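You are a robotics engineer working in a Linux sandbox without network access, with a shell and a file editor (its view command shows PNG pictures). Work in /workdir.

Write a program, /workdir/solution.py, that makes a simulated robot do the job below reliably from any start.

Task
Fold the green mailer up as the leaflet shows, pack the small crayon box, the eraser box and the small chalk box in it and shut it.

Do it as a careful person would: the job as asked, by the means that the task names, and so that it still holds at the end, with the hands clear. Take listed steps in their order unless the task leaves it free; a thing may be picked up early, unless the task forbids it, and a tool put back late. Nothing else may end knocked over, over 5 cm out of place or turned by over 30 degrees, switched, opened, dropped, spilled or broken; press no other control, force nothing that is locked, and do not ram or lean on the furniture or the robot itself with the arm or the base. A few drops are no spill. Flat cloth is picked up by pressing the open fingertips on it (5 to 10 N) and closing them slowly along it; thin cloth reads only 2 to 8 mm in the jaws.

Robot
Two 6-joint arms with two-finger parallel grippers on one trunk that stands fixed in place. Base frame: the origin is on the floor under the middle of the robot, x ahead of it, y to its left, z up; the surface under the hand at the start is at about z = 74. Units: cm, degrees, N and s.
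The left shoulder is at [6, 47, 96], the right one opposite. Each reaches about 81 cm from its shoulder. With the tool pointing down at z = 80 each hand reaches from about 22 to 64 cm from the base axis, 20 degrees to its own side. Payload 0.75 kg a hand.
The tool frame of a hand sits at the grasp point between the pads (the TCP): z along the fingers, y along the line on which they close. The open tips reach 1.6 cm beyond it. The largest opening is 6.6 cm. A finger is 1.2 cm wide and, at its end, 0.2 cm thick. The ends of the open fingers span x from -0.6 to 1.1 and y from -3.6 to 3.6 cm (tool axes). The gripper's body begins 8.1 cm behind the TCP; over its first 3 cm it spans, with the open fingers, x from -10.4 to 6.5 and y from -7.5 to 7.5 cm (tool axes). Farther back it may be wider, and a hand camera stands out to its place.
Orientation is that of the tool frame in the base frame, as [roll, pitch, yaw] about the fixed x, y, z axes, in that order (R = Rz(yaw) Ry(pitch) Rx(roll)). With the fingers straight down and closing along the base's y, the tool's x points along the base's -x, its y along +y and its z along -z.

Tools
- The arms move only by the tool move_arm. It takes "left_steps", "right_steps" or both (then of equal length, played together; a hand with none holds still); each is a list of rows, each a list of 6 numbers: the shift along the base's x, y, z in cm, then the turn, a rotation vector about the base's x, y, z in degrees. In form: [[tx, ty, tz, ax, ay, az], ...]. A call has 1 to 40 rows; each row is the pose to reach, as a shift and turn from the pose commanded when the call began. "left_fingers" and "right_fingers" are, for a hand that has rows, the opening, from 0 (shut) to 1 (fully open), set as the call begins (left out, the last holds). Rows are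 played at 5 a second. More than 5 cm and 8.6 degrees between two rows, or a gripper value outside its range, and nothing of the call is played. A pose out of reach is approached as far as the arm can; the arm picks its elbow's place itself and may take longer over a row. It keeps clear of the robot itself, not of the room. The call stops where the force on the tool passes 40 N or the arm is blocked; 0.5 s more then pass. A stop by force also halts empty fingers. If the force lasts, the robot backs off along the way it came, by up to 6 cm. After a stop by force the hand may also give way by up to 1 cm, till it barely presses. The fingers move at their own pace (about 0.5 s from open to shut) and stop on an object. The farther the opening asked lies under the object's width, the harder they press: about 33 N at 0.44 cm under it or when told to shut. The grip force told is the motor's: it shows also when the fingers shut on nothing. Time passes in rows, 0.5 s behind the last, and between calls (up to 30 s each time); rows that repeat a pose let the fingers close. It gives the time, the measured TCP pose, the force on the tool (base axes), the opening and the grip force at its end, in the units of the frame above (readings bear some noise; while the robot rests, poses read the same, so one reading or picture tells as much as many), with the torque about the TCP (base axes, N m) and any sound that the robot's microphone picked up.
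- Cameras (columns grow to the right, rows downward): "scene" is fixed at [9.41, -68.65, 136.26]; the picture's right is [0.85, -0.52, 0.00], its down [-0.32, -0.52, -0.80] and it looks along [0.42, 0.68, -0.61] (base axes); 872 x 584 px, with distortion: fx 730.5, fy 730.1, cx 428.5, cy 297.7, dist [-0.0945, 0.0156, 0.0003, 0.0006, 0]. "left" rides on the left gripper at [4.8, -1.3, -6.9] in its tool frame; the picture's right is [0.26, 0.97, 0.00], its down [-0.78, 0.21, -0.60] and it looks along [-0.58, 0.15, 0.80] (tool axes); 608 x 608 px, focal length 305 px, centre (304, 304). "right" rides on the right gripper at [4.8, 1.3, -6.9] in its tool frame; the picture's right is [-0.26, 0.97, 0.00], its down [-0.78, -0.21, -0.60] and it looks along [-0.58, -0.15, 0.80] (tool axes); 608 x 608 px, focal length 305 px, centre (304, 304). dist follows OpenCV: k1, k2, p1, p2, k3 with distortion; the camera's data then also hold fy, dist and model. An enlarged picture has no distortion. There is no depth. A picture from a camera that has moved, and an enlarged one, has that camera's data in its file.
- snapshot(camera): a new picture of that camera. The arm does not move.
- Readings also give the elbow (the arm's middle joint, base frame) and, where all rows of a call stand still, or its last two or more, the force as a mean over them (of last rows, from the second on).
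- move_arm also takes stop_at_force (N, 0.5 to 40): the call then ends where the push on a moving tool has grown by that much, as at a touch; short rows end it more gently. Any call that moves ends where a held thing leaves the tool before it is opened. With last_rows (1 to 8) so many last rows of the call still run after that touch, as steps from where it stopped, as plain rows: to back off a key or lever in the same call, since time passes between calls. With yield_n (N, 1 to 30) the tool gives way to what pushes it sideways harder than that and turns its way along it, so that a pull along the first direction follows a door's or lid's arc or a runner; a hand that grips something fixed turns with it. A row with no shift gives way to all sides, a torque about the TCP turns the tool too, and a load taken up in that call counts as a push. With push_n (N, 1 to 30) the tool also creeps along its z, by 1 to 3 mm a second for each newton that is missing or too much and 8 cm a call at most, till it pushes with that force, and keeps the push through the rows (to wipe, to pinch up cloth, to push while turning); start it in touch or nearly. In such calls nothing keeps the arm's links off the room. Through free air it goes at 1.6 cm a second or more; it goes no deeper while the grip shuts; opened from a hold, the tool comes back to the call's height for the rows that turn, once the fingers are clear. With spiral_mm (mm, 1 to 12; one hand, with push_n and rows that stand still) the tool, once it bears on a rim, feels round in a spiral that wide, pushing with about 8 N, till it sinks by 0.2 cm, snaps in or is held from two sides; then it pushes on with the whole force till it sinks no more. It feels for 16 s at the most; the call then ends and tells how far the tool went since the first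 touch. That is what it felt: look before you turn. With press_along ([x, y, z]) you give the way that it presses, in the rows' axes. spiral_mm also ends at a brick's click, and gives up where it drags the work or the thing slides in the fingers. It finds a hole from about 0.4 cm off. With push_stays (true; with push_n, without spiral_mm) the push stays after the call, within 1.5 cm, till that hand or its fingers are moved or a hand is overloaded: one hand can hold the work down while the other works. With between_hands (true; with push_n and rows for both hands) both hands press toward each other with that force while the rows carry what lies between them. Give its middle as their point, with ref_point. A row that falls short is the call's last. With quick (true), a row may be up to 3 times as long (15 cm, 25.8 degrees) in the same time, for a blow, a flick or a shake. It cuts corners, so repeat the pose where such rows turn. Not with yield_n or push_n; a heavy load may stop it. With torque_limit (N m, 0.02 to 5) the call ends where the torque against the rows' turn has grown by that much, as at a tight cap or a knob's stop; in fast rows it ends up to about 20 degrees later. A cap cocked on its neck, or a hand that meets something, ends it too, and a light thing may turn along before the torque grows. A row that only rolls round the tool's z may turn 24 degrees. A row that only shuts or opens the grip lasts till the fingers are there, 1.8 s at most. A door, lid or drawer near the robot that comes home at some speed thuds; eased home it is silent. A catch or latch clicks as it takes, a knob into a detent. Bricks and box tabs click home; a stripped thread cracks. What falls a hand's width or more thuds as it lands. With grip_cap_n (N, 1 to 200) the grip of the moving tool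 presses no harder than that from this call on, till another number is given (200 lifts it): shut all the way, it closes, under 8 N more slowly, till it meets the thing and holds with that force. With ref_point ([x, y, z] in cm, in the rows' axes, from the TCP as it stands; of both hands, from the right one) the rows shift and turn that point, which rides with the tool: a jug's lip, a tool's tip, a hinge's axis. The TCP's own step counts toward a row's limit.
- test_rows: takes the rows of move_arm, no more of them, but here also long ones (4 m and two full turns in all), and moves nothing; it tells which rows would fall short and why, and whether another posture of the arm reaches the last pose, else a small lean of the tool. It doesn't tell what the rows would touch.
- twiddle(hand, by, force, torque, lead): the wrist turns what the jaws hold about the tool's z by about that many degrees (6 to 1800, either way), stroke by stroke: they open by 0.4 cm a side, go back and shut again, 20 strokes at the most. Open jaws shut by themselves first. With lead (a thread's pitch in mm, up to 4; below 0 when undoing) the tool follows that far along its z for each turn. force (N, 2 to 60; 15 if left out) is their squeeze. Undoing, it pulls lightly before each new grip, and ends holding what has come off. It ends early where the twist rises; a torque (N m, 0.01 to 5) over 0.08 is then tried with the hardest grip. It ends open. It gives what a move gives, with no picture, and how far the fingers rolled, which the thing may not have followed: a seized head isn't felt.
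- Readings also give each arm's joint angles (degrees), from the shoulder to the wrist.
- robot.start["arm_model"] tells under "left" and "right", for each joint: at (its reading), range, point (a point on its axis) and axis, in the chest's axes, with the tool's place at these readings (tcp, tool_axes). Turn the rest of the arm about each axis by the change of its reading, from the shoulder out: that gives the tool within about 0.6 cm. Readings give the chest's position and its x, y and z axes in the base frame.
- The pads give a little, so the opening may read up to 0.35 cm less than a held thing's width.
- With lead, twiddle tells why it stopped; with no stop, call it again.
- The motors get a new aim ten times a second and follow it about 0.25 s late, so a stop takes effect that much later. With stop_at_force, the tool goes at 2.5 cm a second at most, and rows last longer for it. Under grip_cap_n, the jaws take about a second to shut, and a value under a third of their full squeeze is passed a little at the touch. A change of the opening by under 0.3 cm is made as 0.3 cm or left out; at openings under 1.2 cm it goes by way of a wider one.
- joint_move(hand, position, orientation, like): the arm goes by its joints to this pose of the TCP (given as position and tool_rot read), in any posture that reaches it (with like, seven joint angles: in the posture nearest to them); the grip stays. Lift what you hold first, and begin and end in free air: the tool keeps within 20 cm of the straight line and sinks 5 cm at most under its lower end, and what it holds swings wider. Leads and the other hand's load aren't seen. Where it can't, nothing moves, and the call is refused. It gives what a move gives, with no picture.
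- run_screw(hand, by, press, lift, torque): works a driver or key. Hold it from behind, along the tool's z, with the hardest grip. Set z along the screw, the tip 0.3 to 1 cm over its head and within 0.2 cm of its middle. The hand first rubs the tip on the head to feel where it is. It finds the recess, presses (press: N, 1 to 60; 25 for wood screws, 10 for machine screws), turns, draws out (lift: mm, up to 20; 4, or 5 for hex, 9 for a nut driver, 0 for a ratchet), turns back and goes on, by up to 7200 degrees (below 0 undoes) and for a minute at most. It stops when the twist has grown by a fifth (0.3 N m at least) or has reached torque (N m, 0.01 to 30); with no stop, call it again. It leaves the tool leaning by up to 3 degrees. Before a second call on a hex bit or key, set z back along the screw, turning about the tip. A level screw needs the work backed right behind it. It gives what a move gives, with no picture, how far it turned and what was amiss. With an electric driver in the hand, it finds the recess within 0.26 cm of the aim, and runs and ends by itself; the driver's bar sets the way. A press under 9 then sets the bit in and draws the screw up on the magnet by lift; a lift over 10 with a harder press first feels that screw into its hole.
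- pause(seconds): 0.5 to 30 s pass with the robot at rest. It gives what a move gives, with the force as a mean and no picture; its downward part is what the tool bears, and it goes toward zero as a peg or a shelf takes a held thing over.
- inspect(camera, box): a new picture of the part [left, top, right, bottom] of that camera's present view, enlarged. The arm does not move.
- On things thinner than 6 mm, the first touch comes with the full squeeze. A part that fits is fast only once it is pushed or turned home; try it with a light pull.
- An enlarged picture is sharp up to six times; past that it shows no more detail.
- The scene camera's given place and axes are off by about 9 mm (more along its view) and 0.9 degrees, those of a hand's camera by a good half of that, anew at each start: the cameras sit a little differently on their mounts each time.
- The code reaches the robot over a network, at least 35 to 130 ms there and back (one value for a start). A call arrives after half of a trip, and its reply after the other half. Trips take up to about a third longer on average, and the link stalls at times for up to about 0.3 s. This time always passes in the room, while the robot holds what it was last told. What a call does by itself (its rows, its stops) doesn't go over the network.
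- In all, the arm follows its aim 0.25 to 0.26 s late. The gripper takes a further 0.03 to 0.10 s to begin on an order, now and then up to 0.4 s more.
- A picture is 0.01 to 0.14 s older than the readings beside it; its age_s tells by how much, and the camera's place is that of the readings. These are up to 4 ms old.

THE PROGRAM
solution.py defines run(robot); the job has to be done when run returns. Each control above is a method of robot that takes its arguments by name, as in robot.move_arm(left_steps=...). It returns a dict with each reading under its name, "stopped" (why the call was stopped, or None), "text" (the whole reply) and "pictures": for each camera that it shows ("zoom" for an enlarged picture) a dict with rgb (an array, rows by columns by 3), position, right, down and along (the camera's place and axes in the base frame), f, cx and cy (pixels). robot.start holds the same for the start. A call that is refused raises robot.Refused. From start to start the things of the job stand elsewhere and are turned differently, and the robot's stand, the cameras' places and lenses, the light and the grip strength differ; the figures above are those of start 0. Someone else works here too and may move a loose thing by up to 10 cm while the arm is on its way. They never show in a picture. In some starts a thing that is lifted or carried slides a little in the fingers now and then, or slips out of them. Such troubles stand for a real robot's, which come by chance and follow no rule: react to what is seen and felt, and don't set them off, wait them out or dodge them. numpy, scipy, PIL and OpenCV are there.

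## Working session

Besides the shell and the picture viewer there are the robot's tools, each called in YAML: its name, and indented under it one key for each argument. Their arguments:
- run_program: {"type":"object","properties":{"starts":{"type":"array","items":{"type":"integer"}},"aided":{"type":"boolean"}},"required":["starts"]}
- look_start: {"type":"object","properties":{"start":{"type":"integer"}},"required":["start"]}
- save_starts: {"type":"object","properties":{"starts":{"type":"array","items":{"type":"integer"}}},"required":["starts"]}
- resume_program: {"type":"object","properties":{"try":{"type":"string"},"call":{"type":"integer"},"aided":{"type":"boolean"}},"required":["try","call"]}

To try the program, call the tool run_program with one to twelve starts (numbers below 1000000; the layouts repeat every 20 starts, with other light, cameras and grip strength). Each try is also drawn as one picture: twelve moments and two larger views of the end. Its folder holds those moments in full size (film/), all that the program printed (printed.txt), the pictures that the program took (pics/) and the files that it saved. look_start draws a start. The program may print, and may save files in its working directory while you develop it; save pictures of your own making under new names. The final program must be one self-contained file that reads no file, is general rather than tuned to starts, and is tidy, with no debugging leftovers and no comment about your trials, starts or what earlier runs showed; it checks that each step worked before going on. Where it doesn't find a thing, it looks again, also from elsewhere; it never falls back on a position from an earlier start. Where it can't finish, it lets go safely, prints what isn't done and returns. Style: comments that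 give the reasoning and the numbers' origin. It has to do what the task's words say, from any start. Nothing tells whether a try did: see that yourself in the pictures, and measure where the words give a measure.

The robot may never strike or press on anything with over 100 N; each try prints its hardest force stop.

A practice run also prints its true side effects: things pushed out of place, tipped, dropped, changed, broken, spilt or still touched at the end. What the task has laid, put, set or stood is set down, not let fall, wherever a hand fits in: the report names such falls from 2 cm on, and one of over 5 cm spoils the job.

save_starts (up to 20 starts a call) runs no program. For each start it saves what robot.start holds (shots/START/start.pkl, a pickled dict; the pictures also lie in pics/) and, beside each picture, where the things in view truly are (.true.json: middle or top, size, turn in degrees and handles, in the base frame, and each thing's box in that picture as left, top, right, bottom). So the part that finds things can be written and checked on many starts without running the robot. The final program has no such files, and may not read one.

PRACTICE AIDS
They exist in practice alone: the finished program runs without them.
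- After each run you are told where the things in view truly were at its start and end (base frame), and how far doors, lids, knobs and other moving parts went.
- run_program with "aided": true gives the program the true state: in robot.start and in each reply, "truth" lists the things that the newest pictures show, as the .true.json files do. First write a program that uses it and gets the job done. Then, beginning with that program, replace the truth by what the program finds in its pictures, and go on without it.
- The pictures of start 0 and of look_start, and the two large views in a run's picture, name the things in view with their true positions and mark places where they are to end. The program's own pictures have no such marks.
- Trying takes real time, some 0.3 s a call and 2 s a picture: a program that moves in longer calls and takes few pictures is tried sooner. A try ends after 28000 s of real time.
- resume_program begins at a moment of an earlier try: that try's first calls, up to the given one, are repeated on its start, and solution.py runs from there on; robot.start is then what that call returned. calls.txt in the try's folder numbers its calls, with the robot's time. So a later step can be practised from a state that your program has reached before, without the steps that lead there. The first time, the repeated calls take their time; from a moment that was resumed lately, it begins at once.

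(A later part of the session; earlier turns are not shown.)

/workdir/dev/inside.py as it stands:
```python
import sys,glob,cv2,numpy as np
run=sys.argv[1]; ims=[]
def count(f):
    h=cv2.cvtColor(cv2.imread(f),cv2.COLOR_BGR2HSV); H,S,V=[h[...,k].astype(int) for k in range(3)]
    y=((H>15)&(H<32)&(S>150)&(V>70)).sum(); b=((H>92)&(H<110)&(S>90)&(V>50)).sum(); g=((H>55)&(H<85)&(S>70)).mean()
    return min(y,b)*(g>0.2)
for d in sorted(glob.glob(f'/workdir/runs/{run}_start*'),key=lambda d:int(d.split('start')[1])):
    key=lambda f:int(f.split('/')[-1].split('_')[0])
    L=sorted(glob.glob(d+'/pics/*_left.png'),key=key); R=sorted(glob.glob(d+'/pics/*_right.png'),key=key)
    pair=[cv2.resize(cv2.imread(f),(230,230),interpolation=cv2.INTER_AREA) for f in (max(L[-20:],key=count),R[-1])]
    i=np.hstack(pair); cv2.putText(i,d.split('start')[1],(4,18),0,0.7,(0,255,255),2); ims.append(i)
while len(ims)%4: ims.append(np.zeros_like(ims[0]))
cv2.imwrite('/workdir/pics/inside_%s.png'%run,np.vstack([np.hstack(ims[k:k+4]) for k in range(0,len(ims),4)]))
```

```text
truly, parts that move: green mailer front wall turns from 90 (shut) to 0 (open) degrees: 0 at the start, 0 to 142.2 on the way, 89.1 at the end; green mailer back wall turns from 90 (shut) to 0 (open) degrees: -0 at the start, -0.1 to 137.9 on the way, 91.3 at the end; green mailer right outer wall turns from 90 (shut) to 0 (open) degrees: -0 at the start, -0 to 90.5 on the way, 89.5 at the end; green mailer right front ear turns from 90 (shut) to 0 (open) degrees: -0 at the start, -11.9 to 149 on the way, 89.4 at the end; green mailer right back ear turns from 90 (shut) to 0 (open) degrees: 0 at the start, -20.4 to 134.2 on the way, 89.4 at the end; green mailer left outer wall turns from 90 (shut) to 0 (open) degrees: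 -0 at the start, -0 to 90.5 on the way, 89.5 at the end; green mailer right wall top turns from 90 (shut) to 0 (open) degrees: -0 at the start, -0 to 95.2 on the way, 93.5 at the end; green mailer left front ear turns from 90 (shut) to 0 (open) degrees: -0 at the start, -11.9 to 149.8 on the way, 89.4 at the end
The mailer is folded, packed and shut.

start 306: the program ran to its end; ended at 1003 s after 516 calls; force stops 0; side effects: none; picture: runs/114_start306/film.png
truly, at the start (base frame, cm): green mailer middle [33.3, -18.8, 74.1], turned -76.0 degrees; small crayon box middle [49.5, 14.7, 75.2], turned -75.0 degrees; green mailer inside top [33.7, -18.7, 74.3], turned -76.0 degrees; eraser box middle [41.0, 13.0, 75.2], turned -75.0 degrees; small chalk box middle [33.2, 11.4, 75.2], turned -75.0 degrees; green mailer back wall middle [41.1, -16.8, 74.1], turned to -0.0 degrees (shut 90.0, open 0.0); green mailer right back ear middle [43.7, -27.7, 74.1], turned to 0.0 degrees (shut 90.0, open 0.0); green mailer right outer wall middle [36.3, -30.7, 74.1], turned to -0.0 degrees (shut 90.0, open 0.0); green mailer front wall middle [25.5, -20.7, 74.1], turned to 0.0 degrees (shut 90.0, open 0.0); green mailer right wall top middle [37.1, -33.8, 74.1], turned to -0.0 degrees (shut 90.0, open 0.0); green mailer lid middle [48.7, -14.9, 74.1], turned to -0.0 degrees (shut 90.0, open 0.0); green mailer right front ear middle [28.4, -31.6, 74.1], turned to -0.0 degrees (shut 90.0, open 0.0); supply tray middle [41.0, 13.0, 74.5], turned -78.0 degrees; green mailer left back ear middle [38.2, -5.9, 74.1], turned to 0.0 degrees (shut 90.0, open 0.0); green mailer right lid wing middle [51.3, -24.9, 74.1], turned to 0.0 degrees (shut 90.0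, open 0.0); green mailer left outer wall middle [30.3, -6.9, 74.1], turned to -0.0 degrees (shut 90.0, open 0.0)
truly, at the end (base frame, cm): green mailer right wall top middle [36.5, -18.8, 79.9], turned to 93.8 degrees (shut 90.0, open 0.0); green mailer left wall top middle [31.1, -1.6, 79.9], turned to 93.9 degrees (shut 90.0, open 0.0); green mailer right outer wall middle [36.6, -19.1, 77.1], turned to 89.5 degrees (shut 90.0, open 0.0); green mailer left outer wall middle [31.0, -1.3, 77.1], turned to 89.5 degrees (shut 90.0, open 0.0); green mailer right inner wall middle [36.4, -18.4, 77.1], turned to 85.5 degrees (shut 90.0, open 0.0); green mailer right lid wing middle [36.3, -17.8, 77.6], turned to 95.2 degrees (shut 90.0, open 0.0); green mailer left inner wall middle [31.3, -1.9, 77.1], turned to 85.4 degrees (shut 90.0, open 0.0); green mailer left lid wing middle [31.5, -2.5, 77.6], turned to 94.3 degrees (shut 90.0, open 0.0); supply tray middle [41.0, 13.0, 74.5], turned -78.0 degrees; green mailer lid middle [33.9, -10.2, 79.7], turned to 91.4 degrees (shut 90.0, open 0.0); green mailer tuck flap middle [29.2, -11.6, 76.9], turned to 88.2 degrees (shut 90.0, open 0.0); green mailer back wall middle [38.7, -8.7, 77.1], turned to 91.3 degrees (shut 90.0, open 0.0); green mailer front wall middle [28.9, -11.7, 77.0], turned to 89.2 degrees (shut 90.0, open 0.0); day cup middle [46.0, -62.4, 75.5], turned -90.0 degrees; day cup middle [53.0, -60.3, 75.5], turned -90.0 degrees; mailer leaflet middle [77.3, -18.0, 87.3], turned -97.0 degrees
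truly, parts that move: green mailer back wall turns from 90 (shut) to 0 (open) degrees: -0 at the start, -0.1 to 138.5 on the way, 91.3 at the end; green mailer right back ear turns from 90 (shut) to 0 (open) degrees: 0 at the start, -21.8 to 137.8 on the way, 89.4 at the end; green mailer right outer wall turns from 90 (shut) to 0 (open) degrees: -0 at the start, -0.2 to 90.5 on the way, 89.5 at the end; green mailer front wall turns from 90 (shut) to 0 (open) degrees: 0 at the start, 0 to 143.2 on the way, 89.2 at the end; green mailer right wall top turns from 90 (shut) to 0 (open) degrees: -0 at the start, -0 to 98.1 on the way, 93.8 at the end; green mailer lid turns from 90 (shut) to 0 (open) degrees: -0 at the start, -1.9 to 91.4 on the way, 91.4 at the end; green mailer right front ear turns from 90 (shut) to 0 (open) degrees: -0 at the start, -14.2 to 152.4 on the way, 89.4 at the end; green mailer left back ear turns from 90 (shut) to 0 (open) degrees: 0 at the start, -1.2 to 134.3 on the way, 89.5 at the end
The mailer is folded, packed and shut.

start 308: the program ran to its end; ended at 998 s after 511 calls; force stops 0; side effects: none; picture: runs/114_start308/film.png
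truly, at the start (base frame, cm): green mailer middle [35.6, -13.8, 74.1], turned -86.0 degrees; small crayon box middle [48.5, 30.7, 75.2], turned -59.0 degrees; green mailer inside top [36.0, -13.8, 74.3], turned -86.0 degrees; eraser box middle [40.9, 26.8, 75.2], turned -59.0 degrees; small chalk box middle [33.8, 23.1, 75.2], turned -59.0 degrees; green mailer front wall middle [27.6, -14.4, 74.1], turned to 0.0 degrees (shut 90.0, open 0.0); green mailer left outer wall middle [34.6, -1.6, 74.1], turned to -0.0 degrees (shut 90.0, open 0.0); green mailer left front ear middle [26.8, -3.2, 74.1], turned to -0.0 degrees (shut 90.0, open 0.0); green mailer back wall middle [43.6, -13.2, 74.1], turned to -0.0 degrees (shut 90.0, open 0.0); green mailer left wall top middle [34.4, 1.6, 74.1], turned to -0.0 degrees (shut 90.0, open 0.0); green mailer left back ear middle [42.6, -2.0, 74.1], turned to 0.0 degrees (shut 90.0, open 0.0); green mailer right front ear middle [28.5, -25.6, 74.1], turned to -0.0 degrees (shut 90.0, open 0.0); green mailer right outer wall middle [36.5, -26.0, 74.1], turned to -0.0 degrees (shut 90.0, open 0.0); green mailer left inner wall middle [34.1, 4.8, 74.1], turned to -0.0 degrees (shut 90.0, open 0.0); supply tray middle [40.9, 26.8, 74.5], turned -62.0 degrees; green mailer right back ear middle [44.3, -24.4, 74.1], turned to 0.0 degrees (shut 90.0, open 0.0)
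truly, at the end (base frame, cm): green mailer right wall top middle [36.7, -19.2, 79.9], turned to 93.4 degrees (shut 90.0, open 0.0); green mailer left wall top middle [31.5, -1.9, 79.9], turned to 93.8 degrees (shut 90.0, open 0.0); green mailer right outer wall middle [36.8, -19.5, 77.1], turned to 89.5 degrees (shut 90.0, open 0.0); green mailer left outer wall middle [31.4, -1.6, 77.1], turned to 89.5 degrees (shut 90.0, open 0.0); green mailer right inner wall middle [36.5, -18.8, 77.1], turned to 85.8 degrees (shut 90.0, open 0.0); green mailer right lid wing middle [36.5, -18.2, 77.6], turned to 93.0 degrees (shut 90.0, open 0.0); green mailer left inner wall middle [31.6, -2.3, 77.1], turned to 85.5 degrees (shut 90.0, open 0.0); green mailer left lid wing middle [31.8, -2.7, 77.6], turned to 92.1 degrees (shut 90.0, open 0.0); green mailer lid middle [34.1, -10.5, 79.7], turned to 91.4 degrees (shut 90.0, open 0.0); green mailer back wall middle [38.9, -9.1, 77.1], turned to 91.2 degrees (shut 90.0, open 0.0); green mailer tuck flap middle [29.4, -11.9, 76.9], turned to 88.1 degrees (shut 90.0, open 0.0); green mailer front wall middle [29.1, -12.0, 77.0], turned to 89.2 degrees (shut 90.0, open 0.0); supply tray middle [40.9, 26.8, 74.5], turned -62.0 degrees; day cup middle [46.0, -52.4, 75.5], turned -90.0 degrees; day cup middle [53.0, -50.3, 75.5], turned -90.0 degrees; timer battery middle [61.0, -51.7, 76.9], turned -90.0 degrees
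truly, parts that move: green mailer front wall turns from 90 (shut) to 0 (open) degrees: 0 at the start, 0 to 143 on the way, 89.2 at the end; green mailer left outer wall turns from 90 (shut) to 0 (open) degrees: -0 at the start, -0 to 90.5 on the way, 89.5 at the end; green mailer left front ear turns from 90 (shut) to 0 (open) degrees: -0 at the start, -13.7 to 150.6 on the way, 89.4 at the end; green mailer back wall turns from 90 (shut) to 0 (open) degrees: -0 at the start, -0.2 to 138.5 on the way, 91.2 at the end; green mailer left wall top turns from 90 (shut) to 0 (open) degrees: -0 at the start, -0 to 99.5 on the way, 93.8 at the end; green mailer left back ear turns from 90 (shut) to 0 (open) degrees: 0 at the start, -1.1 to 133 on the way, 89.5 at the end; green mailer right front ear turns from 90 (shut) to 0 (open) degrees: -0 at the start, -13.7 to 153.2 on the way, 89.4 at the end; green mailer right outer wall turns from 90 (shut) to 0 (open) degrees: -0 at the start, -0 to 90.5 on the way, 89.5 at the end
The mailer is folded, packed and shut.

start 309: the program ran to its end; ended at 963 s after 505 calls; force stops 0; side effects: none; picture: runs/114_start309/film.png
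truly, at the start (base frame, cm): green mailer middle [41.2, -10.6, 74.1], turned -123.0 degrees; small crayon box middle [38.6, 18.7, 75.2], turned 101.0 degrees; green mailer inside top [41.6, -10.8, 74.3], turned -123.0 degrees; eraser box middle [47.1, 19.9, 75.2], turned 101.0 degrees; small chalk box middle [55.0, 20.9, 75.2], turned 101.0 degrees; supply tray middle [47.1, 19.9, 74.5], turned 98.0 degrees; green mailer front wall middle [34.5, -6.1, 74.1], turned to 0.0 degrees (shut 90.0, open 0.0); green mailer right front ear middle [28.4, -15.6, 74.1], turned to -0.0 degrees (shut 90.0, open 0.0); green mailer right outer wall middle [34.5, -20.8, 74.1], turned to -0.0 degrees (shut 90.0, open 0.0); green mailer left front ear middle [40.8, 3.2, 74.1], turned to -0.0 degrees (shut 90.0, open 0.0); green mailer right wall top middle [32.7, -23.5, 74.1], turned to -0.0 degrees (shut 90.0, open 0.0); green mailer back wall middle [48.0, -15.0, 74.1], turned to -0.0 degrees (shut 90.0, open 0.0); green mailer left outer wall middle [48.0, -0.3, 74.1], turned to -0.0 degrees (shut 90.0, open 0.0); green mailer right back ear middle [41.6, -24.3, 74.1], turned to 0.0 degrees (shut 90.0, open 0.0); green mailer right inner wall middle [31.0, -26.1, 74.1], turned to -0.0 degrees (shut 90.0, open 0.0); green mailer left wall top middle [49.8, 2.4, 74.1], turned to -0.0 degrees (shut 90.0, open 0.0)
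truly, at the end (base frame, cm): green mailer right wall top middle [35.5, -19.6, 79.9], turned to 93.7 degrees (shut 90.0, open 0.0); green mailer left wall top middle [30.5, -2.2, 79.9], turned to 93.9 degrees (shut 90.0, open 0.0); green mailer right outer wall middle [35.6, -19.9, 77.1], turned to 89.5 degrees (shut 90.0, open 0.0); green mailer left outer wall middle [30.5, -1.9, 77.1], turned to 89.5 degrees (shut 90.0, open 0.0); green mailer right inner wall middle [35.4, -19.2, 77.1], turned to 85.6 degrees (shut 90.0, open 0.0); green mailer left inner wall middle [30.6, -2.6, 77.1], turned to 85.4 degrees (shut 90.0, open 0.0); green mailer left lid wing middle [30.9, -3.0, 77.6], turned to 91.2 degrees (shut 90.0, open 0.0); green mailer right lid wing middle [35.3, -18.6, 77.6], turned to 93.5 degrees (shut 90.0, open 0.0); green mailer lid middle [33.0, -10.9, 79.7], turned to 91.3 degrees (shut 90.0, open 0.0); green mailer back wall middle [37.9, -9.5, 77.1], turned to 91.3 degrees (shut 90.0, open 0.0); green mailer tuck flap middle [28.3, -12.2, 76.9], turned to 88.2 degrees (shut 90.0, open 0.0); green mailer front wall middle [28.0, -12.3, 77.0], turned to 89.1 degrees (shut 90.0, open 0.0); supply tray middle [47.1, 19.9, 74.5], turned 98.0 degrees; day cup middle [56.0, -52.4, 75.5], turned -90.0 degrees; day cup middle [63.0, -50.3, 75.5], turned -90.0 degrees; day cup middle [56.0, -59.7, 75.5], turned -90.0 degrees
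truly, parts that move: green mailer front wall turns from 90 (shut) to 0 (open) degrees: 0 at the start, 0 to 143 on the way, 89.1 at the end; green mailer right front ear turns from 90 (shut) to 0 (open) degrees: -0 at the start, -13.6 to 150.2 on the way, 89.4 at the end; green mailer right outer wall turns from 90 (shut) to 0 (open) degrees: -0 at the start, -0 to 90.5 on the way, 89.5 at the end; green mailer left front ear turns from 90 (shut) to 0 (open) degrees: -0 at the start, -13.6 to 150.8 on the way, 89.4 at the end; green mailer right wall top turns from 90 (shut) to 0 (open) degrees: -0 at the start, -0 to 96.3 on the way, 93.7 at the end; green mailer back wall turns from 90 (shut) to 0 (open) degrees: -0 at the start, -0.2 to 138.3 on the way, 91.3 at the end; green mailer left outer wall turns from 90 (shut) to 0 (open) degrees: -0 at the start, -0 to 90.5 on the way, 89.5 at the end; green mailer right back ear turns from 90 (shut) to 0 (open) degrees: 0 at the start, -22.2 to 133.7 on the way, 89.4 at the end
The mailer is folded, packed and shut.

start 310: the program ran to its end; ended at 1013 s after 481 calls; force stops 0; side effects: none; picture: runs/114_start310/film.png
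truly, at the start (base frame, cm): green mailer middle [29.8, -20.5, 74.1], turned -75.0 degrees; small crayon box middle [41.5, 9.4, 75.2], turned -133.0 degrees; green mailer inside top [30.2, -20.4, 74.3], turned -75.0 degrees; eraser box middle [35.6, 15.6, 75.2], turned -133.0 degrees; small chalk box middle [30.1, 21.4, 75.2], turned -133.0 degrees; green mailer back wall middle [37.7, -18.5, 74.1], turned to -0.0 degrees (shut 90.0, open 0.0); green mailer lid middle [45.3, -16.5, 74.1], turned to -0.0 degrees (shut 90.0, open 0.0); green mailer right back ear middle [40.3, -29.4, 74.1], turned to 0.0 degrees (shut 90.0, open 0.0); green mailer left back ear middle [34.7, -7.7, 74.1], turned to 0.0 degrees (shut 90.0, open 0.0); green mailer right lid wing middle [47.9, -26.5, 74.1], turned to 0.0 degrees (shut 90.0, open 0.0); green mailer left lid wing middle [42.7, -6.5, 74.1], turned to 0.0 degrees (shut 90.0, open 0.0); green mailer right outer wall middle [32.9, -32.4, 74.1], turned to -0.0 degrees (shut 90.0, open 0.0); green mailer left outer wall middle [26.8, -8.7, 74.1], turned to -0.0 degrees (shut 90.0, open 0.0); green mailer front wall middle [22.1, -22.5, 74.1], turned to 0.0 degrees (shut 90.0, open 0.0); green mailer tuck flap middle [52.6, -14.6, 74.1], turned to -0.0 degrees (shut 90.0, open 0.0); green mailer right wall top middle [33.7, -35.5, 74.1], turned to -0.0 degrees (shut 90.0, open 0.0)
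truly, at the end (base frame, cm): green mailer middle [32.8, -10.4, 74.1], turned -73.0 degrees; green mailer right wall top middle [35.4, -19.0, 79.9], turned to 93.6 degrees (shut 90.0, open 0.0); green mailer left wall top middle [30.1, -1.8, 79.9], turned to 93.8 degrees (shut 90.0, open 0.0); green mailer right outer wall middle [35.5, -19.3, 77.1], turned to 89.5 degrees (shut 90.0, open 0.0); green mailer left outer wall middle [30.0, -1.4, 77.1], turned to 89.5 degrees (shut 90.0, open 0.0); green mailer right lid wing middle [35.3, -18.2, 77.6], turned to 90.1 degrees (shut 90.0, open 0.0); green mailer right inner wall middle [35.3, -18.6, 77.1], turned to 85.7 degrees (shut 90.0, open 0.0); green mailer left inner wall middle [30.2, -2.1, 77.1], turned to 85.5 degrees (shut 90.0, open 0.0); green mailer left lid wing middle [30.5, -2.6, 77.6], turned to 91.3 degrees (shut 90.0, open 0.0); supply tray middle [35.7, 15.7, 74.5], turned -136.0 degrees; green mailer lid middle [32.8, -10.4, 79.7], turned to 91.5 degrees (shut 90.0, open 0.0); green mailer back wall middle [37.7, -8.9, 77.1], turned to 91.2 degrees (shut 90.0, open 0.0); green mailer tuck flap middle [28.1, -11.8, 76.9], turned to 88.1 degrees (shut 90.0, open 0.0); green mailer front wall middle [27.8, -11.9, 77.0], turned to 89.2 degrees (shut 90.0, open 0.0); mailer leaflet middle [70.3, -26.8, 87.3], turned -101.0 degrees; day cup middle [48.0, -60.3, 75.5], turned -90.0 degrees
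truly, parts that move: green mailer back wall turns from 90 (shut) to 0 (open) degrees: -0 at the start, -0 to 139.4 on the way, 91.2 at the end; green mailer lid turns from 90 (shut) to 0 (open) degrees: -0 at the start, -3 to 91.5 on the way, 91.5 at the end; green mailer right back ear turns from 90 (shut) to 0 (open) degrees: 0 at the start, -21.3 to 136.2 on the way, 89.4 at the end; green mailer left back ear turns from 90 (shut) to 0 (open) degrees: 0 at the start, -1.1 to 134.6 on the way, 89.4 at the end; green mailer right lid wing turns from 90 (shut) to 0 (open) degrees: 0 at the start, 0 to 155.3 on the way, 90.1 at the end; green mailer left lid wing turns from 90 (shut) to 0 (open) degrees: 0 at the start, -2 to 156.4 on the way, 91.3 at the end; green mailer right outer wall turns from 90 (shut) to 0 (open) degrees: -0 at the start, -0 to 90.5 on the way, 89.5 at the end; green mailer left outer wall turns from 90 (shut) to 0 (open) degrees: -0 at the start, -0 to 90.5 on the way, 89.5 at the end
The mailer is folded, packed and shut.

start 311: the program ran to its end; ended at 1041 s after 538 calls; force stops 0; side effects: none; picture: runs/114_start311/film.png
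truly, at the start (base frame, cm): green mailer middle [37.8, -23.2, 74.1], turned -115.0 degrees; small crayon box middle [33.3, 10.4, 75.2], turned 107.0 degrees; green mailer inside top [38.2, -23.4, 74.3], turned -115.0 degrees; eraser box middle [41.7, 12.5, 75.2], turned 107.0 degrees; small chalk box middle [49.4, 14.5, 75.2], turned 107.0 degrees; green mailer back wall middle [45.1, -26.6, 74.1], turned to -0.0 degrees (shut 90.0, open 0.0); green mailer right outer wall middle [32.7, -34.4, 74.1], turned to -0.0 degrees (shut 90.0, open 0.0); green mailer front wall middle [30.5, -19.9, 74.1], turned to 0.0 degrees (shut 90.0, open 0.0); green mailer right back ear middle [40.3, -36.7, 74.1], turned to 0.0 degrees (shut 90.0, open 0.0); green mailer right wall top middle [31.3, -37.3, 74.1], turned to -0.0 degrees (shut 90.0, open 0.0); green mailer right front ear middle [25.9, -30.1, 74.1], turned to -0.0 degrees (shut 90.0, open 0.0); green mailer lid middle [52.3, -29.9, 74.1], turned to -0.0 degrees (shut 90.0, open 0.0); green mailer left outer wall middle [42.9, -12.1, 74.1], turned to -0.0 degrees (shut 90.0, open 0.0); green mailer left back ear middle [49.7, -16.3, 74.1], turned to 0.0 degrees (shut 90.0, open 0.0); green mailer right lid wing middle [48.0, -39.3, 74.1], turned to 0.0 degrees (shut 90.0, open 0.0); green mailer right inner wall middle [30.0, -40.2, 74.1], turned to -0.0 degrees (shut 90.0, open 0.0)
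truly, at the end (base frame, cm): green mailer right wall top middle [36.2, -19.4, 79.9], turned to 93.7 degrees (shut 90.0, open 0.0); green mailer left wall top middle [31.1, -2.1, 79.9], turned to 93.7 degrees (shut 90.0, open 0.0); green mailer right outer wall middle [36.3, -19.7, 77.1], turned to 89.5 degrees (shut 90.0, open 0.0); green mailer left outer wall middle [31.0, -1.7, 77.1], turned to 89.5 degrees (shut 90.0, open 0.0); green mailer right inner wall middle [36.1, -19.0, 77.1], turned to 85.6 degrees (shut 90.0, open 0.0); green mailer right lid wing middle [36.0, -18.4, 77.6], turned to 94.9 degrees (shut 90.0, open 0.0); green mailer left inner wall middle [31.2, -2.4, 77.1], turned to 85.6 degrees (shut 90.0, open 0.0); green mailer left lid wing middle [31.4, -2.9, 77.6], turned to 92.3 degrees (shut 90.0, open 0.0); supply tray middle [41.7, 12.5, 74.5], turned 104.0 degrees; green mailer lid middle [33.6, -10.7, 79.7], turned to 91.3 degrees (shut 90.0, open 0.0); green mailer back wall middle [38.5, -9.3, 77.1], turned to 91.3 degrees (shut 90.0, open 0.0); green mailer front wall middle [28.6, -12.2, 77.0], turned to 89.2 degrees (shut 90.0, open 0.0); day cup middle [46.0, -62.4, 75.5], turned -90.0 degrees; day cup middle [53.0, -60.3, 75.5], turned -90.0 degrees; timer battery middle [61.0, -61.7, 76.9], turned -90.0 degrees; day cup middle [53.0, -67.5, 75.5], turned -90.0 degrees
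truly, parts that move: green mailer back wall turns from 90 (shut) to 0 (open) degrees: -0 at the start, -0.2 to 139.1 on the way, 91.3 at the end; green mailer right outer wall turns from 90 (shut) to 0 (open) degrees: -0 at the start, -0 to 90.5 on the way, 89.5 at the end; green mailer front wall turns from 90 (shut) to 0 (open) degrees: 0 at the start, 0 to 143.6 on the way, 89.2 at the end; green mailer right back ear turns from 90 (shut) to 0 (open) degrees: 0 at the start, -21.4 to 135 on the way, 89.4 at the end; green mailer right wall top turns from 90 (shut) to 0 (open) degrees: -0 at the start, -0 to 97.9 on the way, 93.7 at the end; green mailer right front ear turns from 90 (shut) to 0 (open) degrees: -0 at the start, -15.1 to 151.5 on the way, 89.4 at the end; green mailer lid turns from 90 (shut) to 0 (open) degrees: -0 at the start, -3.1 to 91.4 on the way, 91.3 at the end; green mailer left outer wall turns from 90 (shut) to 0 (open) degrees: -0 at the start, -0 to 90.5 on the way, 89.5 at the end
The mailer is folded, packed and shut.

start 312: the program ran to its end; ended at 1031 s after 550 calls; force stops 0; side effects: none; picture: runs/114_start312/film.png
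truly, at the start (base frame, cm): green mailer middle [31.9, -16.0, 74.1], turned -134.0 degrees; small crayon box middle [36.8, 21.9, 75.2], turned 74.0 degrees; green mailer inside top [32.2, -16.3, 74.3], turned -134.0 degrees; eraser box middle [44.9, 19.0, 75.2], turned 74.0 degrees; small chalk box middle [52.4, 16.4, 75.2], turned 74.0 degrees; green mailer front wall middle [26.1, -10.4, 74.1], turned to 0.0 degrees (shut 90.0, open 0.0); green mailer back wall middle [37.7, -21.5, 74.1], turned to -0.0 degrees (shut 90.0, open 0.0); green mailer left outer wall middle [40.3, -7.1, 74.1], turned to -0.0 degrees (shut 90.0, open 0.0); green mailer left front ear middle [33.9, -2.4, 74.1], turned to -0.0 degrees (shut 90.0, open 0.0); supply tray middle [44.9, 19.0, 74.5], turned 71.0 degrees; green mailer left back ear middle [45.4, -13.3, 74.1], turned to 0.0 degrees (shut 90.0, open 0.0); green mailer left wall top middle [42.6, -4.8, 74.1], turned to -0.0 degrees (shut 90.0, open 0.0); green mailer right outer wall middle [23.4, -24.8, 74.1], turned to -0.0 degrees (shut 90.0, open 0.0); green mailer right front ear middle [18.4, -18.6, 74.1], turned to -0.0 degrees (shut 90.0, open 0.0); green mailer right back ear middle [29.8, -29.6, 74.1], turned to 0.0 degrees (shut 90.0, open 0.0); green mailer left inner wall middle [44.7, -2.5, 74.1], turned to -0.0 degrees (shut 90.0, open 0.0)
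truly, at the end (base frame, cm): green mailer right wall top middle [36.0, -19.0, 79.9], turned to 93.6 degrees (shut 90.0, open 0.0); green mailer left wall top middle [30.4, -1.8, 79.9], turned to 93.8 degrees (shut 90.0, open 0.0); green mailer right outer wall middle [36.1, -19.3, 77.1], turned to 89.5 degrees (shut 90.0, open 0.0); green mailer left outer wall middle [30.3, -1.5, 77.1], turned to 89.5 degrees (shut 90.0, open 0.0); green mailer right lid wing middle [35.8, -18.2, 77.6], turned to 88.9 degrees (shut 90.0, open 0.0); green mailer right inner wall middle [35.9, -18.6, 77.1], turned to 85.7 degrees (shut 90.0, open 0.0); green mailer left inner wall middle [30.6, -2.2, 77.1], turned to 85.5 degrees (shut 90.0, open 0.0); green mailer left lid wing middle [30.8, -2.6, 77.6], turned to 90.9 degrees (shut 90.0, open 0.0); green mailer lid middle [33.2, -10.4, 79.7], turned to 91.4 degrees (shut 90.0, open 0.0); green mailer back wall middle [38.1, -8.9, 77.1], turned to 91.2 degrees (shut 90.0, open 0.0); green mailer tuck flap middle [28.6, -11.9, 76.9], turned to 88.1 degrees (shut 90.0, open 0.0); green mailer front wall middle [28.3, -12.0, 77.0], turned to 89.2 degrees (shut 90.0, open 0.0); supply tray middle [44.9, 19.0, 74.5], turned 71.0 degrees; day cup middle [48.0, -55.3, 75.5], turned -90.0 degrees; day cup middle [41.0, -57.4, 75.5], turned -90.0 degrees; mailer leaflet middle [70.9, -27.6, 87.3], turned -100.0 degrees
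truly, parts that move: green mailer front wall turns from 90 (shut) to 0 (open) degrees: 0 at the start, 0 to 143 on the way, 89.2 at the end; green mailer back wall turns from 90 (shut) to 0 (open) degrees: -0 at the start, -0.1 to 138.7 on the way, 91.2 at the end; green mailer left outer wall turns from 90 (shut) to 0 (open) degrees: -0 at the start, -0 to 90.5 on the way, 89.5 at the end; green mailer left front ear turns from 90 (shut) to 0 (open) degrees: -0 at the start, -13.5 to 151.5 on the way, 89.4 at the end; green mailer left back ear turns from 90 (shut) to 0 (open) degrees: 0 at the start, -1.2 to 134.8 on the way, 89.4 at the end; green mailer left wall top turns from 90 (shut) to 0 (open) degrees: -0 at the start, -0.2 to 99.5 on the way, 93.8 at the end; green mailer right outer wall turns from 90 (shut) to 0 (open) degrees: -0 at the start, -0.1 to 90.5 on the way, 89.5 at the end; green mailer right front ear turns from 90 (shut) to 0 (open) degrees: -0 at the start, -13.5 to 152.5 on the way, 89.4 at the end
The mailer is folded, packed and shut.

start 313: the program ran to its end; ended at 1051 s after 546 calls; force stops 0; side effects: none; picture: runs/114_start313/film.png
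truly, at the start (base frame, cm): green mailer middle [31.6, -14.7, 74.1], turned -111.0 degrees; small crayon box middle [39.5, 16.8, 75.2], turned 119.0 degrees; green mailer inside top [32.0, -14.8, 74.3], turned -111.0 degrees; eraser box middle [47.3, 20.6, 75.2], turned 119.0 degrees; small chalk box middle [54.5, 24.1, 75.2], turned 119.0 degrees; green mailer left inner wall middle [38.2, 2.7, 74.1], turned to -0.0 degrees (shut 90.0, open 0.0); green mailer left wall top middle [37.1, -0.2, 74.1], turned to -0.0 degrees (shut 90.0, open 0.0); green mailer left front ear middle [28.2, -1.4, 74.1], turned to -0.0 degrees (shut 90.0, open 0.0); green mailer back wall middle [39.2, -17.6, 74.1], turned to -0.0 degrees (shut 90.0, open 0.0); supply tray middle [47.3, 20.6, 74.5], turned 116.0 degrees; green mailer front wall middle [24.1, -11.9, 74.1], turned to 0.0 degrees (shut 90.0, open 0.0); green mailer left outer wall middle [36.0, -3.2, 74.1], turned to -0.0 degrees (shut 90.0, open 0.0); green mailer left back ear middle [43.0, -7.0, 74.1], turned to 0.0 degrees (shut 90.0, open 0.0); green mailer right outer wall middle [27.3, -26.2, 74.1], turned to -0.0 degrees (shut 90.0, open 0.0); green mailer right back ear middle [35.0, -28.0, 74.1], turned to 0.0 degrees (shut 90.0, open 0.0); green mailer right front ear middle [20.3, -22.4, 74.1], turned to -0.0 degrees (shut 90.0, open 0.0)
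truly, at the end (base frame, cm): green mailer right wall top middle [36.0, -19.1, 79.9], turned to 93.8 degrees (shut 90.0, open 0.0); green mailer left wall top middle [30.3, -2.0, 79.9], turned to 93.7 degrees (shut 90.0, open 0.0); green mailer right outer wall middle [36.1, -19.4, 77.1], turned to 89.5 degrees (shut 90.0, open 0.0); green mailer left outer wall middle [30.2, -1.7, 77.1], turned to 89.5 degrees (shut 90.0, open 0.0); green mailer right inner wall middle [35.8, -18.7, 77.1], turned to 85.5 degrees (shut 90.0, open 0.0); green mailer right lid wing middle [35.7, -18.1, 77.6], turned to 95.0 degrees (shut 90.0, open 0.0); green mailer left lid wing middle [30.7, -2.7, 77.6], turned to 90.5 degrees (shut 90.0, open 0.0); green mailer left inner wall middle [30.4, -2.3, 77.1], turned to 85.6 degrees (shut 90.0, open 0.0); green mailer lid middle [33.2, -10.5, 79.7], turned to 91.5 degrees (shut 90.0, open 0.0); green mailer front wall middle [28.2, -12.2, 77.0], turned to 89.2 degrees (shut 90.0, open 0.0); green mailer back wall middle [38.0, -8.9, 77.1], turned to 91.2 degrees (shut 90.0, open 0.0); supply tray middle [47.3, 20.6, 74.5], turned 116.0 degrees; day cup middle [46.0, -57.4, 75.5], turned -90.0 degrees; day cup middle [53.0, -55.3, 75.5], turned -90.0 degrees; mailer leaflet middle [73.4, -21.9, 87.3], turned -73.0 degrees; timer battery middle [61.0, -56.7, 76.9], turned -90.0 degrees
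truly, parts that move: green mailer left inner wall turns from 90 (shut) to 0 (open) degrees: -0 at the start, -0.1 to 110.9 on the way, 85.6 at the end; green mailer left wall top turns from 90 (shut) to 0 (open) degrees: -0 at the start, -0 to 99.5 on the way, 93.7 at the end; green mailer left front ear turns from 90 (shut) to 0 (open) degrees: -0 at the start, -16 to 154 on the way, 89.4 at the end; green mailer back wall turns from 90 (shut) to 0 (open) degrees: -0 at the start, -0.1 to 138.9 on the way, 91.2 at the end; green mailer front wall turns from 90 (shut) to 0 (open) degrees: 0 at the start, 0 to 143.9 on the way, 89.2 at the end; green mailer left outer wall turns from 90 (shut) to 0 (open) degrees: -0 at the start, -0 to 90.5 on the way, 89.5 at the end; green mailer left back ear turns from 90 (shut) to 0 (open) degrees: 0 at the start, -1.1 to 132.4 on the way, 89.4 at the end; green mailer right outer wall turns from 90 (shut) to 0 (open) degrees: -0 at the start, -0 to 90.5 on the way, 89.5 at the end
Trouble at 'pack the eraser box': the eraser box is not where it was
The mailer is folded, packed and shut.

start 315: the program ran to its end; ended at 1015 s after 533 calls; force stops 0; side effects: none; picture: runs/114_start315/film.png
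truly, at the start (base frame, cm): green mailer middle [39.8, -17.1, 74.1], turned -116.0 degrees; small crayon box middle [34.6, 22.8, 75.2], turned 91.0 degrees; green mailer inside top [40.2, -17.3, 74.3], turned -116.0 degrees; eraser box middle [43.2, 22.6, 75.2], turned 91.0 degrees; small chalk box middle [51.2, 22.4, 75.2], turned 91.0 degrees; supply tray middle [43.2, 22.6, 74.5], turned 88.0 degrees; green mailer front wall middle [32.6, -13.6, 74.1], turned to 0.0 degrees (shut 90.0, open 0.0); green mailer left front ear middle [37.7, -3.5, 74.1], turned to -0.0 degrees (shut 90.0, open 0.0); green mailer right front ear middle [27.8, -23.7, 74.1], turned to -0.0 degrees (shut 90.0, open 0.0); green mailer left outer wall middle [45.3, -6.1, 74.1], turned to -0.0 degrees (shut 90.0, open 0.0); green mailer left wall top middle [46.7, -3.2, 74.1], turned to -0.0 degrees (shut 90.0, open 0.0); green mailer left inner wall middle [48.1, -0.4, 74.1], turned to -0.0 degrees (shut 90.0, open 0.0); green mailer right outer wall middle [34.4, -28.1, 74.1], turned to -0.0 degrees (shut 90.0, open 0.0); green mailer back wall middle [47.1, -20.7, 74.1], turned to -0.0 degrees (shut 90.0, open 0.0); green mailer right wall top middle [33.0, -31.0, 74.1], turned to -0.0 degrees (shut 90.0, open 0.0); green mailer left back ear middle [51.9, -10.6, 74.1], turned to 0.0 degrees (shut 90.0, open 0.0)
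truly, at the end (base frame, cm): green mailer right wall top middle [36.1, -19.8, 79.9], turned to 93.6 degrees (shut 90.0, open 0.0); green mailer left wall top middle [30.7, -2.6, 79.9], turned to 93.9 degrees (shut 90.0, open 0.0); green mailer right outer wall middle [36.2, -20.1, 77.1], turned to 89.5 degrees (shut 90.0, open 0.0); green mailer left outer wall middle [30.6, -2.3, 77.1], turned to 89.5 degrees (shut 90.0, open 0.0); green mailer right lid wing middle [35.9, -19.0, 77.6], turned to 90.1 degrees (shut 90.0, open 0.0); green mailer right inner wall middle [36.0, -19.5, 77.1], turned to 85.7 degrees (shut 90.0, open 0.0); green mailer left lid wing middle [31.0, -3.3, 77.6], turned to 88.9 degrees (shut 90.0, open 0.0); green mailer left inner wall middle [30.8, -3.0, 77.1], turned to 85.4 degrees (shut 90.0, open 0.0); green mailer lid middle [33.4, -11.2, 79.7], turned to 91.5 degrees (shut 90.0, open 0.0); green mailer back wall middle [38.2, -9.7, 77.1], turned to 91.2 degrees (shut 90.0, open 0.0); green mailer tuck flap middle [28.7, -12.7, 76.9], turned to 88.1 degrees (shut 90.0, open 0.0); green mailer front wall middle [28.4, -12.8, 77.0], turned to 89.2 degrees (shut 90.0, open 0.0); supply tray middle [43.2, 22.6, 74.5], turned 88.0 degrees; day cup middle [51.0, -52.4, 75.5], turned -90.0 degrees; day cup middle [58.0, -50.3, 75.5], turned -90.0 degrees; day cup middle [51.0, -59.7, 75.5], turned -90.0 degrees
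truly, parts that move: green mailer front wall turns from 90 (shut) to 0 (open) degrees: 0 at the start, 0 to 142.6 on the way, 89.2 at the end; green mailer left front ear turns from 90 (shut) to 0 (open) degrees: -0 at the start, -12.9 to 153.1 on the way, 89.4 at the end; green mailer right front ear turns from 90 (shut) to 0 (open) degrees: -0 at the start, -12.9 to 155.3 on the way, 89.4 at the end; green mailer left outer wall turns from 90 (shut) to 0 (open) degrees: -0 at the start, -0 to 90.5 on the way, 89.5 at the end; green mailer left wall top turns from 90 (shut) to 0 (open) degrees: -0 at the start, -0 to 99.4 on the way, 93.9 at the end; green mailer left inner wall turns from 90 (shut) to 0 (open) degrees: -0 at the start, -0.1 to 109.9 on the way, 85.4 at the end; green mailer right outer wall turns from 90 (shut) to 0 (open) degrees: -0 at the start, -0.1 to 90.5 on the way, 89.5 at the end; green mailer back wall turns from 90 (shut) to 0 (open) degrees: -0 at the start, -0 to 137.7 on the way, 91.2 at the end
The mailer is folded, packed and shut.

start 319: the program ran to its end; ended at 1142 s after 594 calls; force stops 0; side effects: none; picture: runs/114_start319/film.png
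truly, at the start (base frame, cm): green mailer middle [39.3, -16.8, 74.1], turned 45.0 degrees; small crayon box middle [35.0, 14.8, 75.2], turned 126.0 degrees; green mailer inside top [39.0, -16.5, 74.3], turned 45.0 degrees; eraser box middle [42.2, 19.5, 75.2], turned 126.0 degrees; small chalk box middle [48.9, 23.9, 75.2], turned 126.0 degrees; supply tray middle [42.2, 19.5, 74.5], turned 123.0 degrees; green mailer right lid wing middle [35.3, 1.8, 74.1], turned to 0.0 degrees (shut 90.0, open 0.0); green mailer back wall middle [33.6, -11.1, 74.1], turned to -0.0 degrees (shut 90.0, open 0.0); green mailer front wall middle [45.0, -22.5, 74.1], turned to 0.0 degrees (shut 90.0, open 0.0); green mailer left outer wall middle [30.6, -25.5, 74.1], turned to -0.0 degrees (shut 90.0, open 0.0); green mailer left back ear middle [25.8, -19.2, 74.1], turned to 0.0 degrees (shut 90.0, open 0.0); green mailer left front ear middle [37.0, -30.4, 74.1], turned to -0.0 degrees (shut 90.0, open 0.0); green mailer left wall top middle [28.4, -27.8, 74.1], turned to -0.0 degrees (shut 90.0, open 0.0); green mailer right outer wall middle [48.0, -8.2, 74.1], turned to -0.0 degrees (shut 90.0, open 0.0); green mailer right back ear middle [41.7, -3.3, 74.1], turned to 0.0 degrees (shut 90.0, open 0.0); green mailer right front ear middle [52.9, -14.5, 74.1], turned to -0.0 degrees (shut 90.0, open 0.0)
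truly, at the end (base frame, cm): green mailer right wall top middle [36.5, -19.6, 79.9], turned to 93.4 degrees (shut 90.0, open 0.0); green mailer left wall top middle [31.0, -2.5, 79.9], turned to 93.7 degrees (shut 90.0, open 0.0); green mailer right outer wall middle [36.6, -20.0, 77.1], turned to 89.5 degrees (shut 90.0, open 0.0); green mailer left outer wall middle [30.9, -2.1, 77.1], turned to 89.5 degrees (shut 90.0, open 0.0); green mailer right inner wall middle [36.4, -19.3, 77.1], turned to 85.9 degrees (shut 90.0, open 0.0); green mailer right lid wing middle [36.3, -18.8, 77.6], turned to 92.0 degrees (shut 90.0, open 0.0); green mailer left inner wall middle [31.1, -2.8, 77.1], turned to 85.6 degrees (shut 90.0, open 0.0); green mailer left lid wing middle [31.4, -3.3, 77.6], turned to 92.6 degrees (shut 90.0, open 0.0); green mailer lid middle [33.8, -11.0, 79.7], turned to 91.5 degrees (shut 90.0, open 0.0); supply tray middle [42.2, 19.5, 74.5], turned 123.0 degrees; green mailer tuck flap middle [29.1, -12.5, 76.9], turned to 88.1 degrees (shut 90.0, open 0.0); green mailer back wall middle [38.6, -9.5, 77.1], turned to 91.2 degrees (shut 90.0, open 0.0); green mailer front wall middle [28.8, -12.6, 77.0], turned to 89.3 degrees (shut 90.0, open 0.0); day cup middle [46.0, -57.4, 75.5], turned -90.0 degrees; day cup middle [53.0, -55.3, 75.5], turned -90.0 degrees; timer battery middle [61.0, -56.7, 76.9], turned -90.0 degrees
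truly, parts that move: green mailer right lid wing turns from 90 (shut) to 0 (open) degrees: 0 at the start, 0 to 163.3 on the way, 92 at the end; green mailer back wall turns from 90 (shut) to 0 (open) degrees: -0 at the start, -0.1 to 138.8 on the way, 91.2 at the end; green mailer front wall turns from 90 (shut) to 0 (open) degrees: 0 at the start, 0 to 143.3 on the way, 89.3 at the end; green mailer left outer wall turns from 90 (shut) to 0 (open) degrees: -0 at the start, -0 to 90.5 on the way, 89.5 at the end; green mailer left back ear turns from 90 (shut) to 0 (open) degrees: 0 at the start, -1.1 to 134.5 on the way, 89.5 at the end; green mailer left front ear turns from 90 (shut) to 0 (open) degrees: -0 at the start, -14.2 to 155 on the way, 89.4 at the end; green mailer left wall top turns from 90 (shut) to 0 (open) degrees: -0 at the start, -0 to 99.4 on the way, 93.7 at the end; green mailer right outer wall turns from 90 (shut) to 0 (open) degrees: -0 at the start, -0 to 90.5 on the way, 89.5 at the end
The mailer is folded, packed and shut.
```

```bash
cd /workdir; cmp solution.py old/solution_114.py && echo same; wc -l solution.py; python3 dev/inside.py 114; ls -la pics/inside_114.png
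```

```text
same
2081 solution.py
-rw-r--r-- 1 agent agent 1816507 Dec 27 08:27 pics/inside_114.png
```

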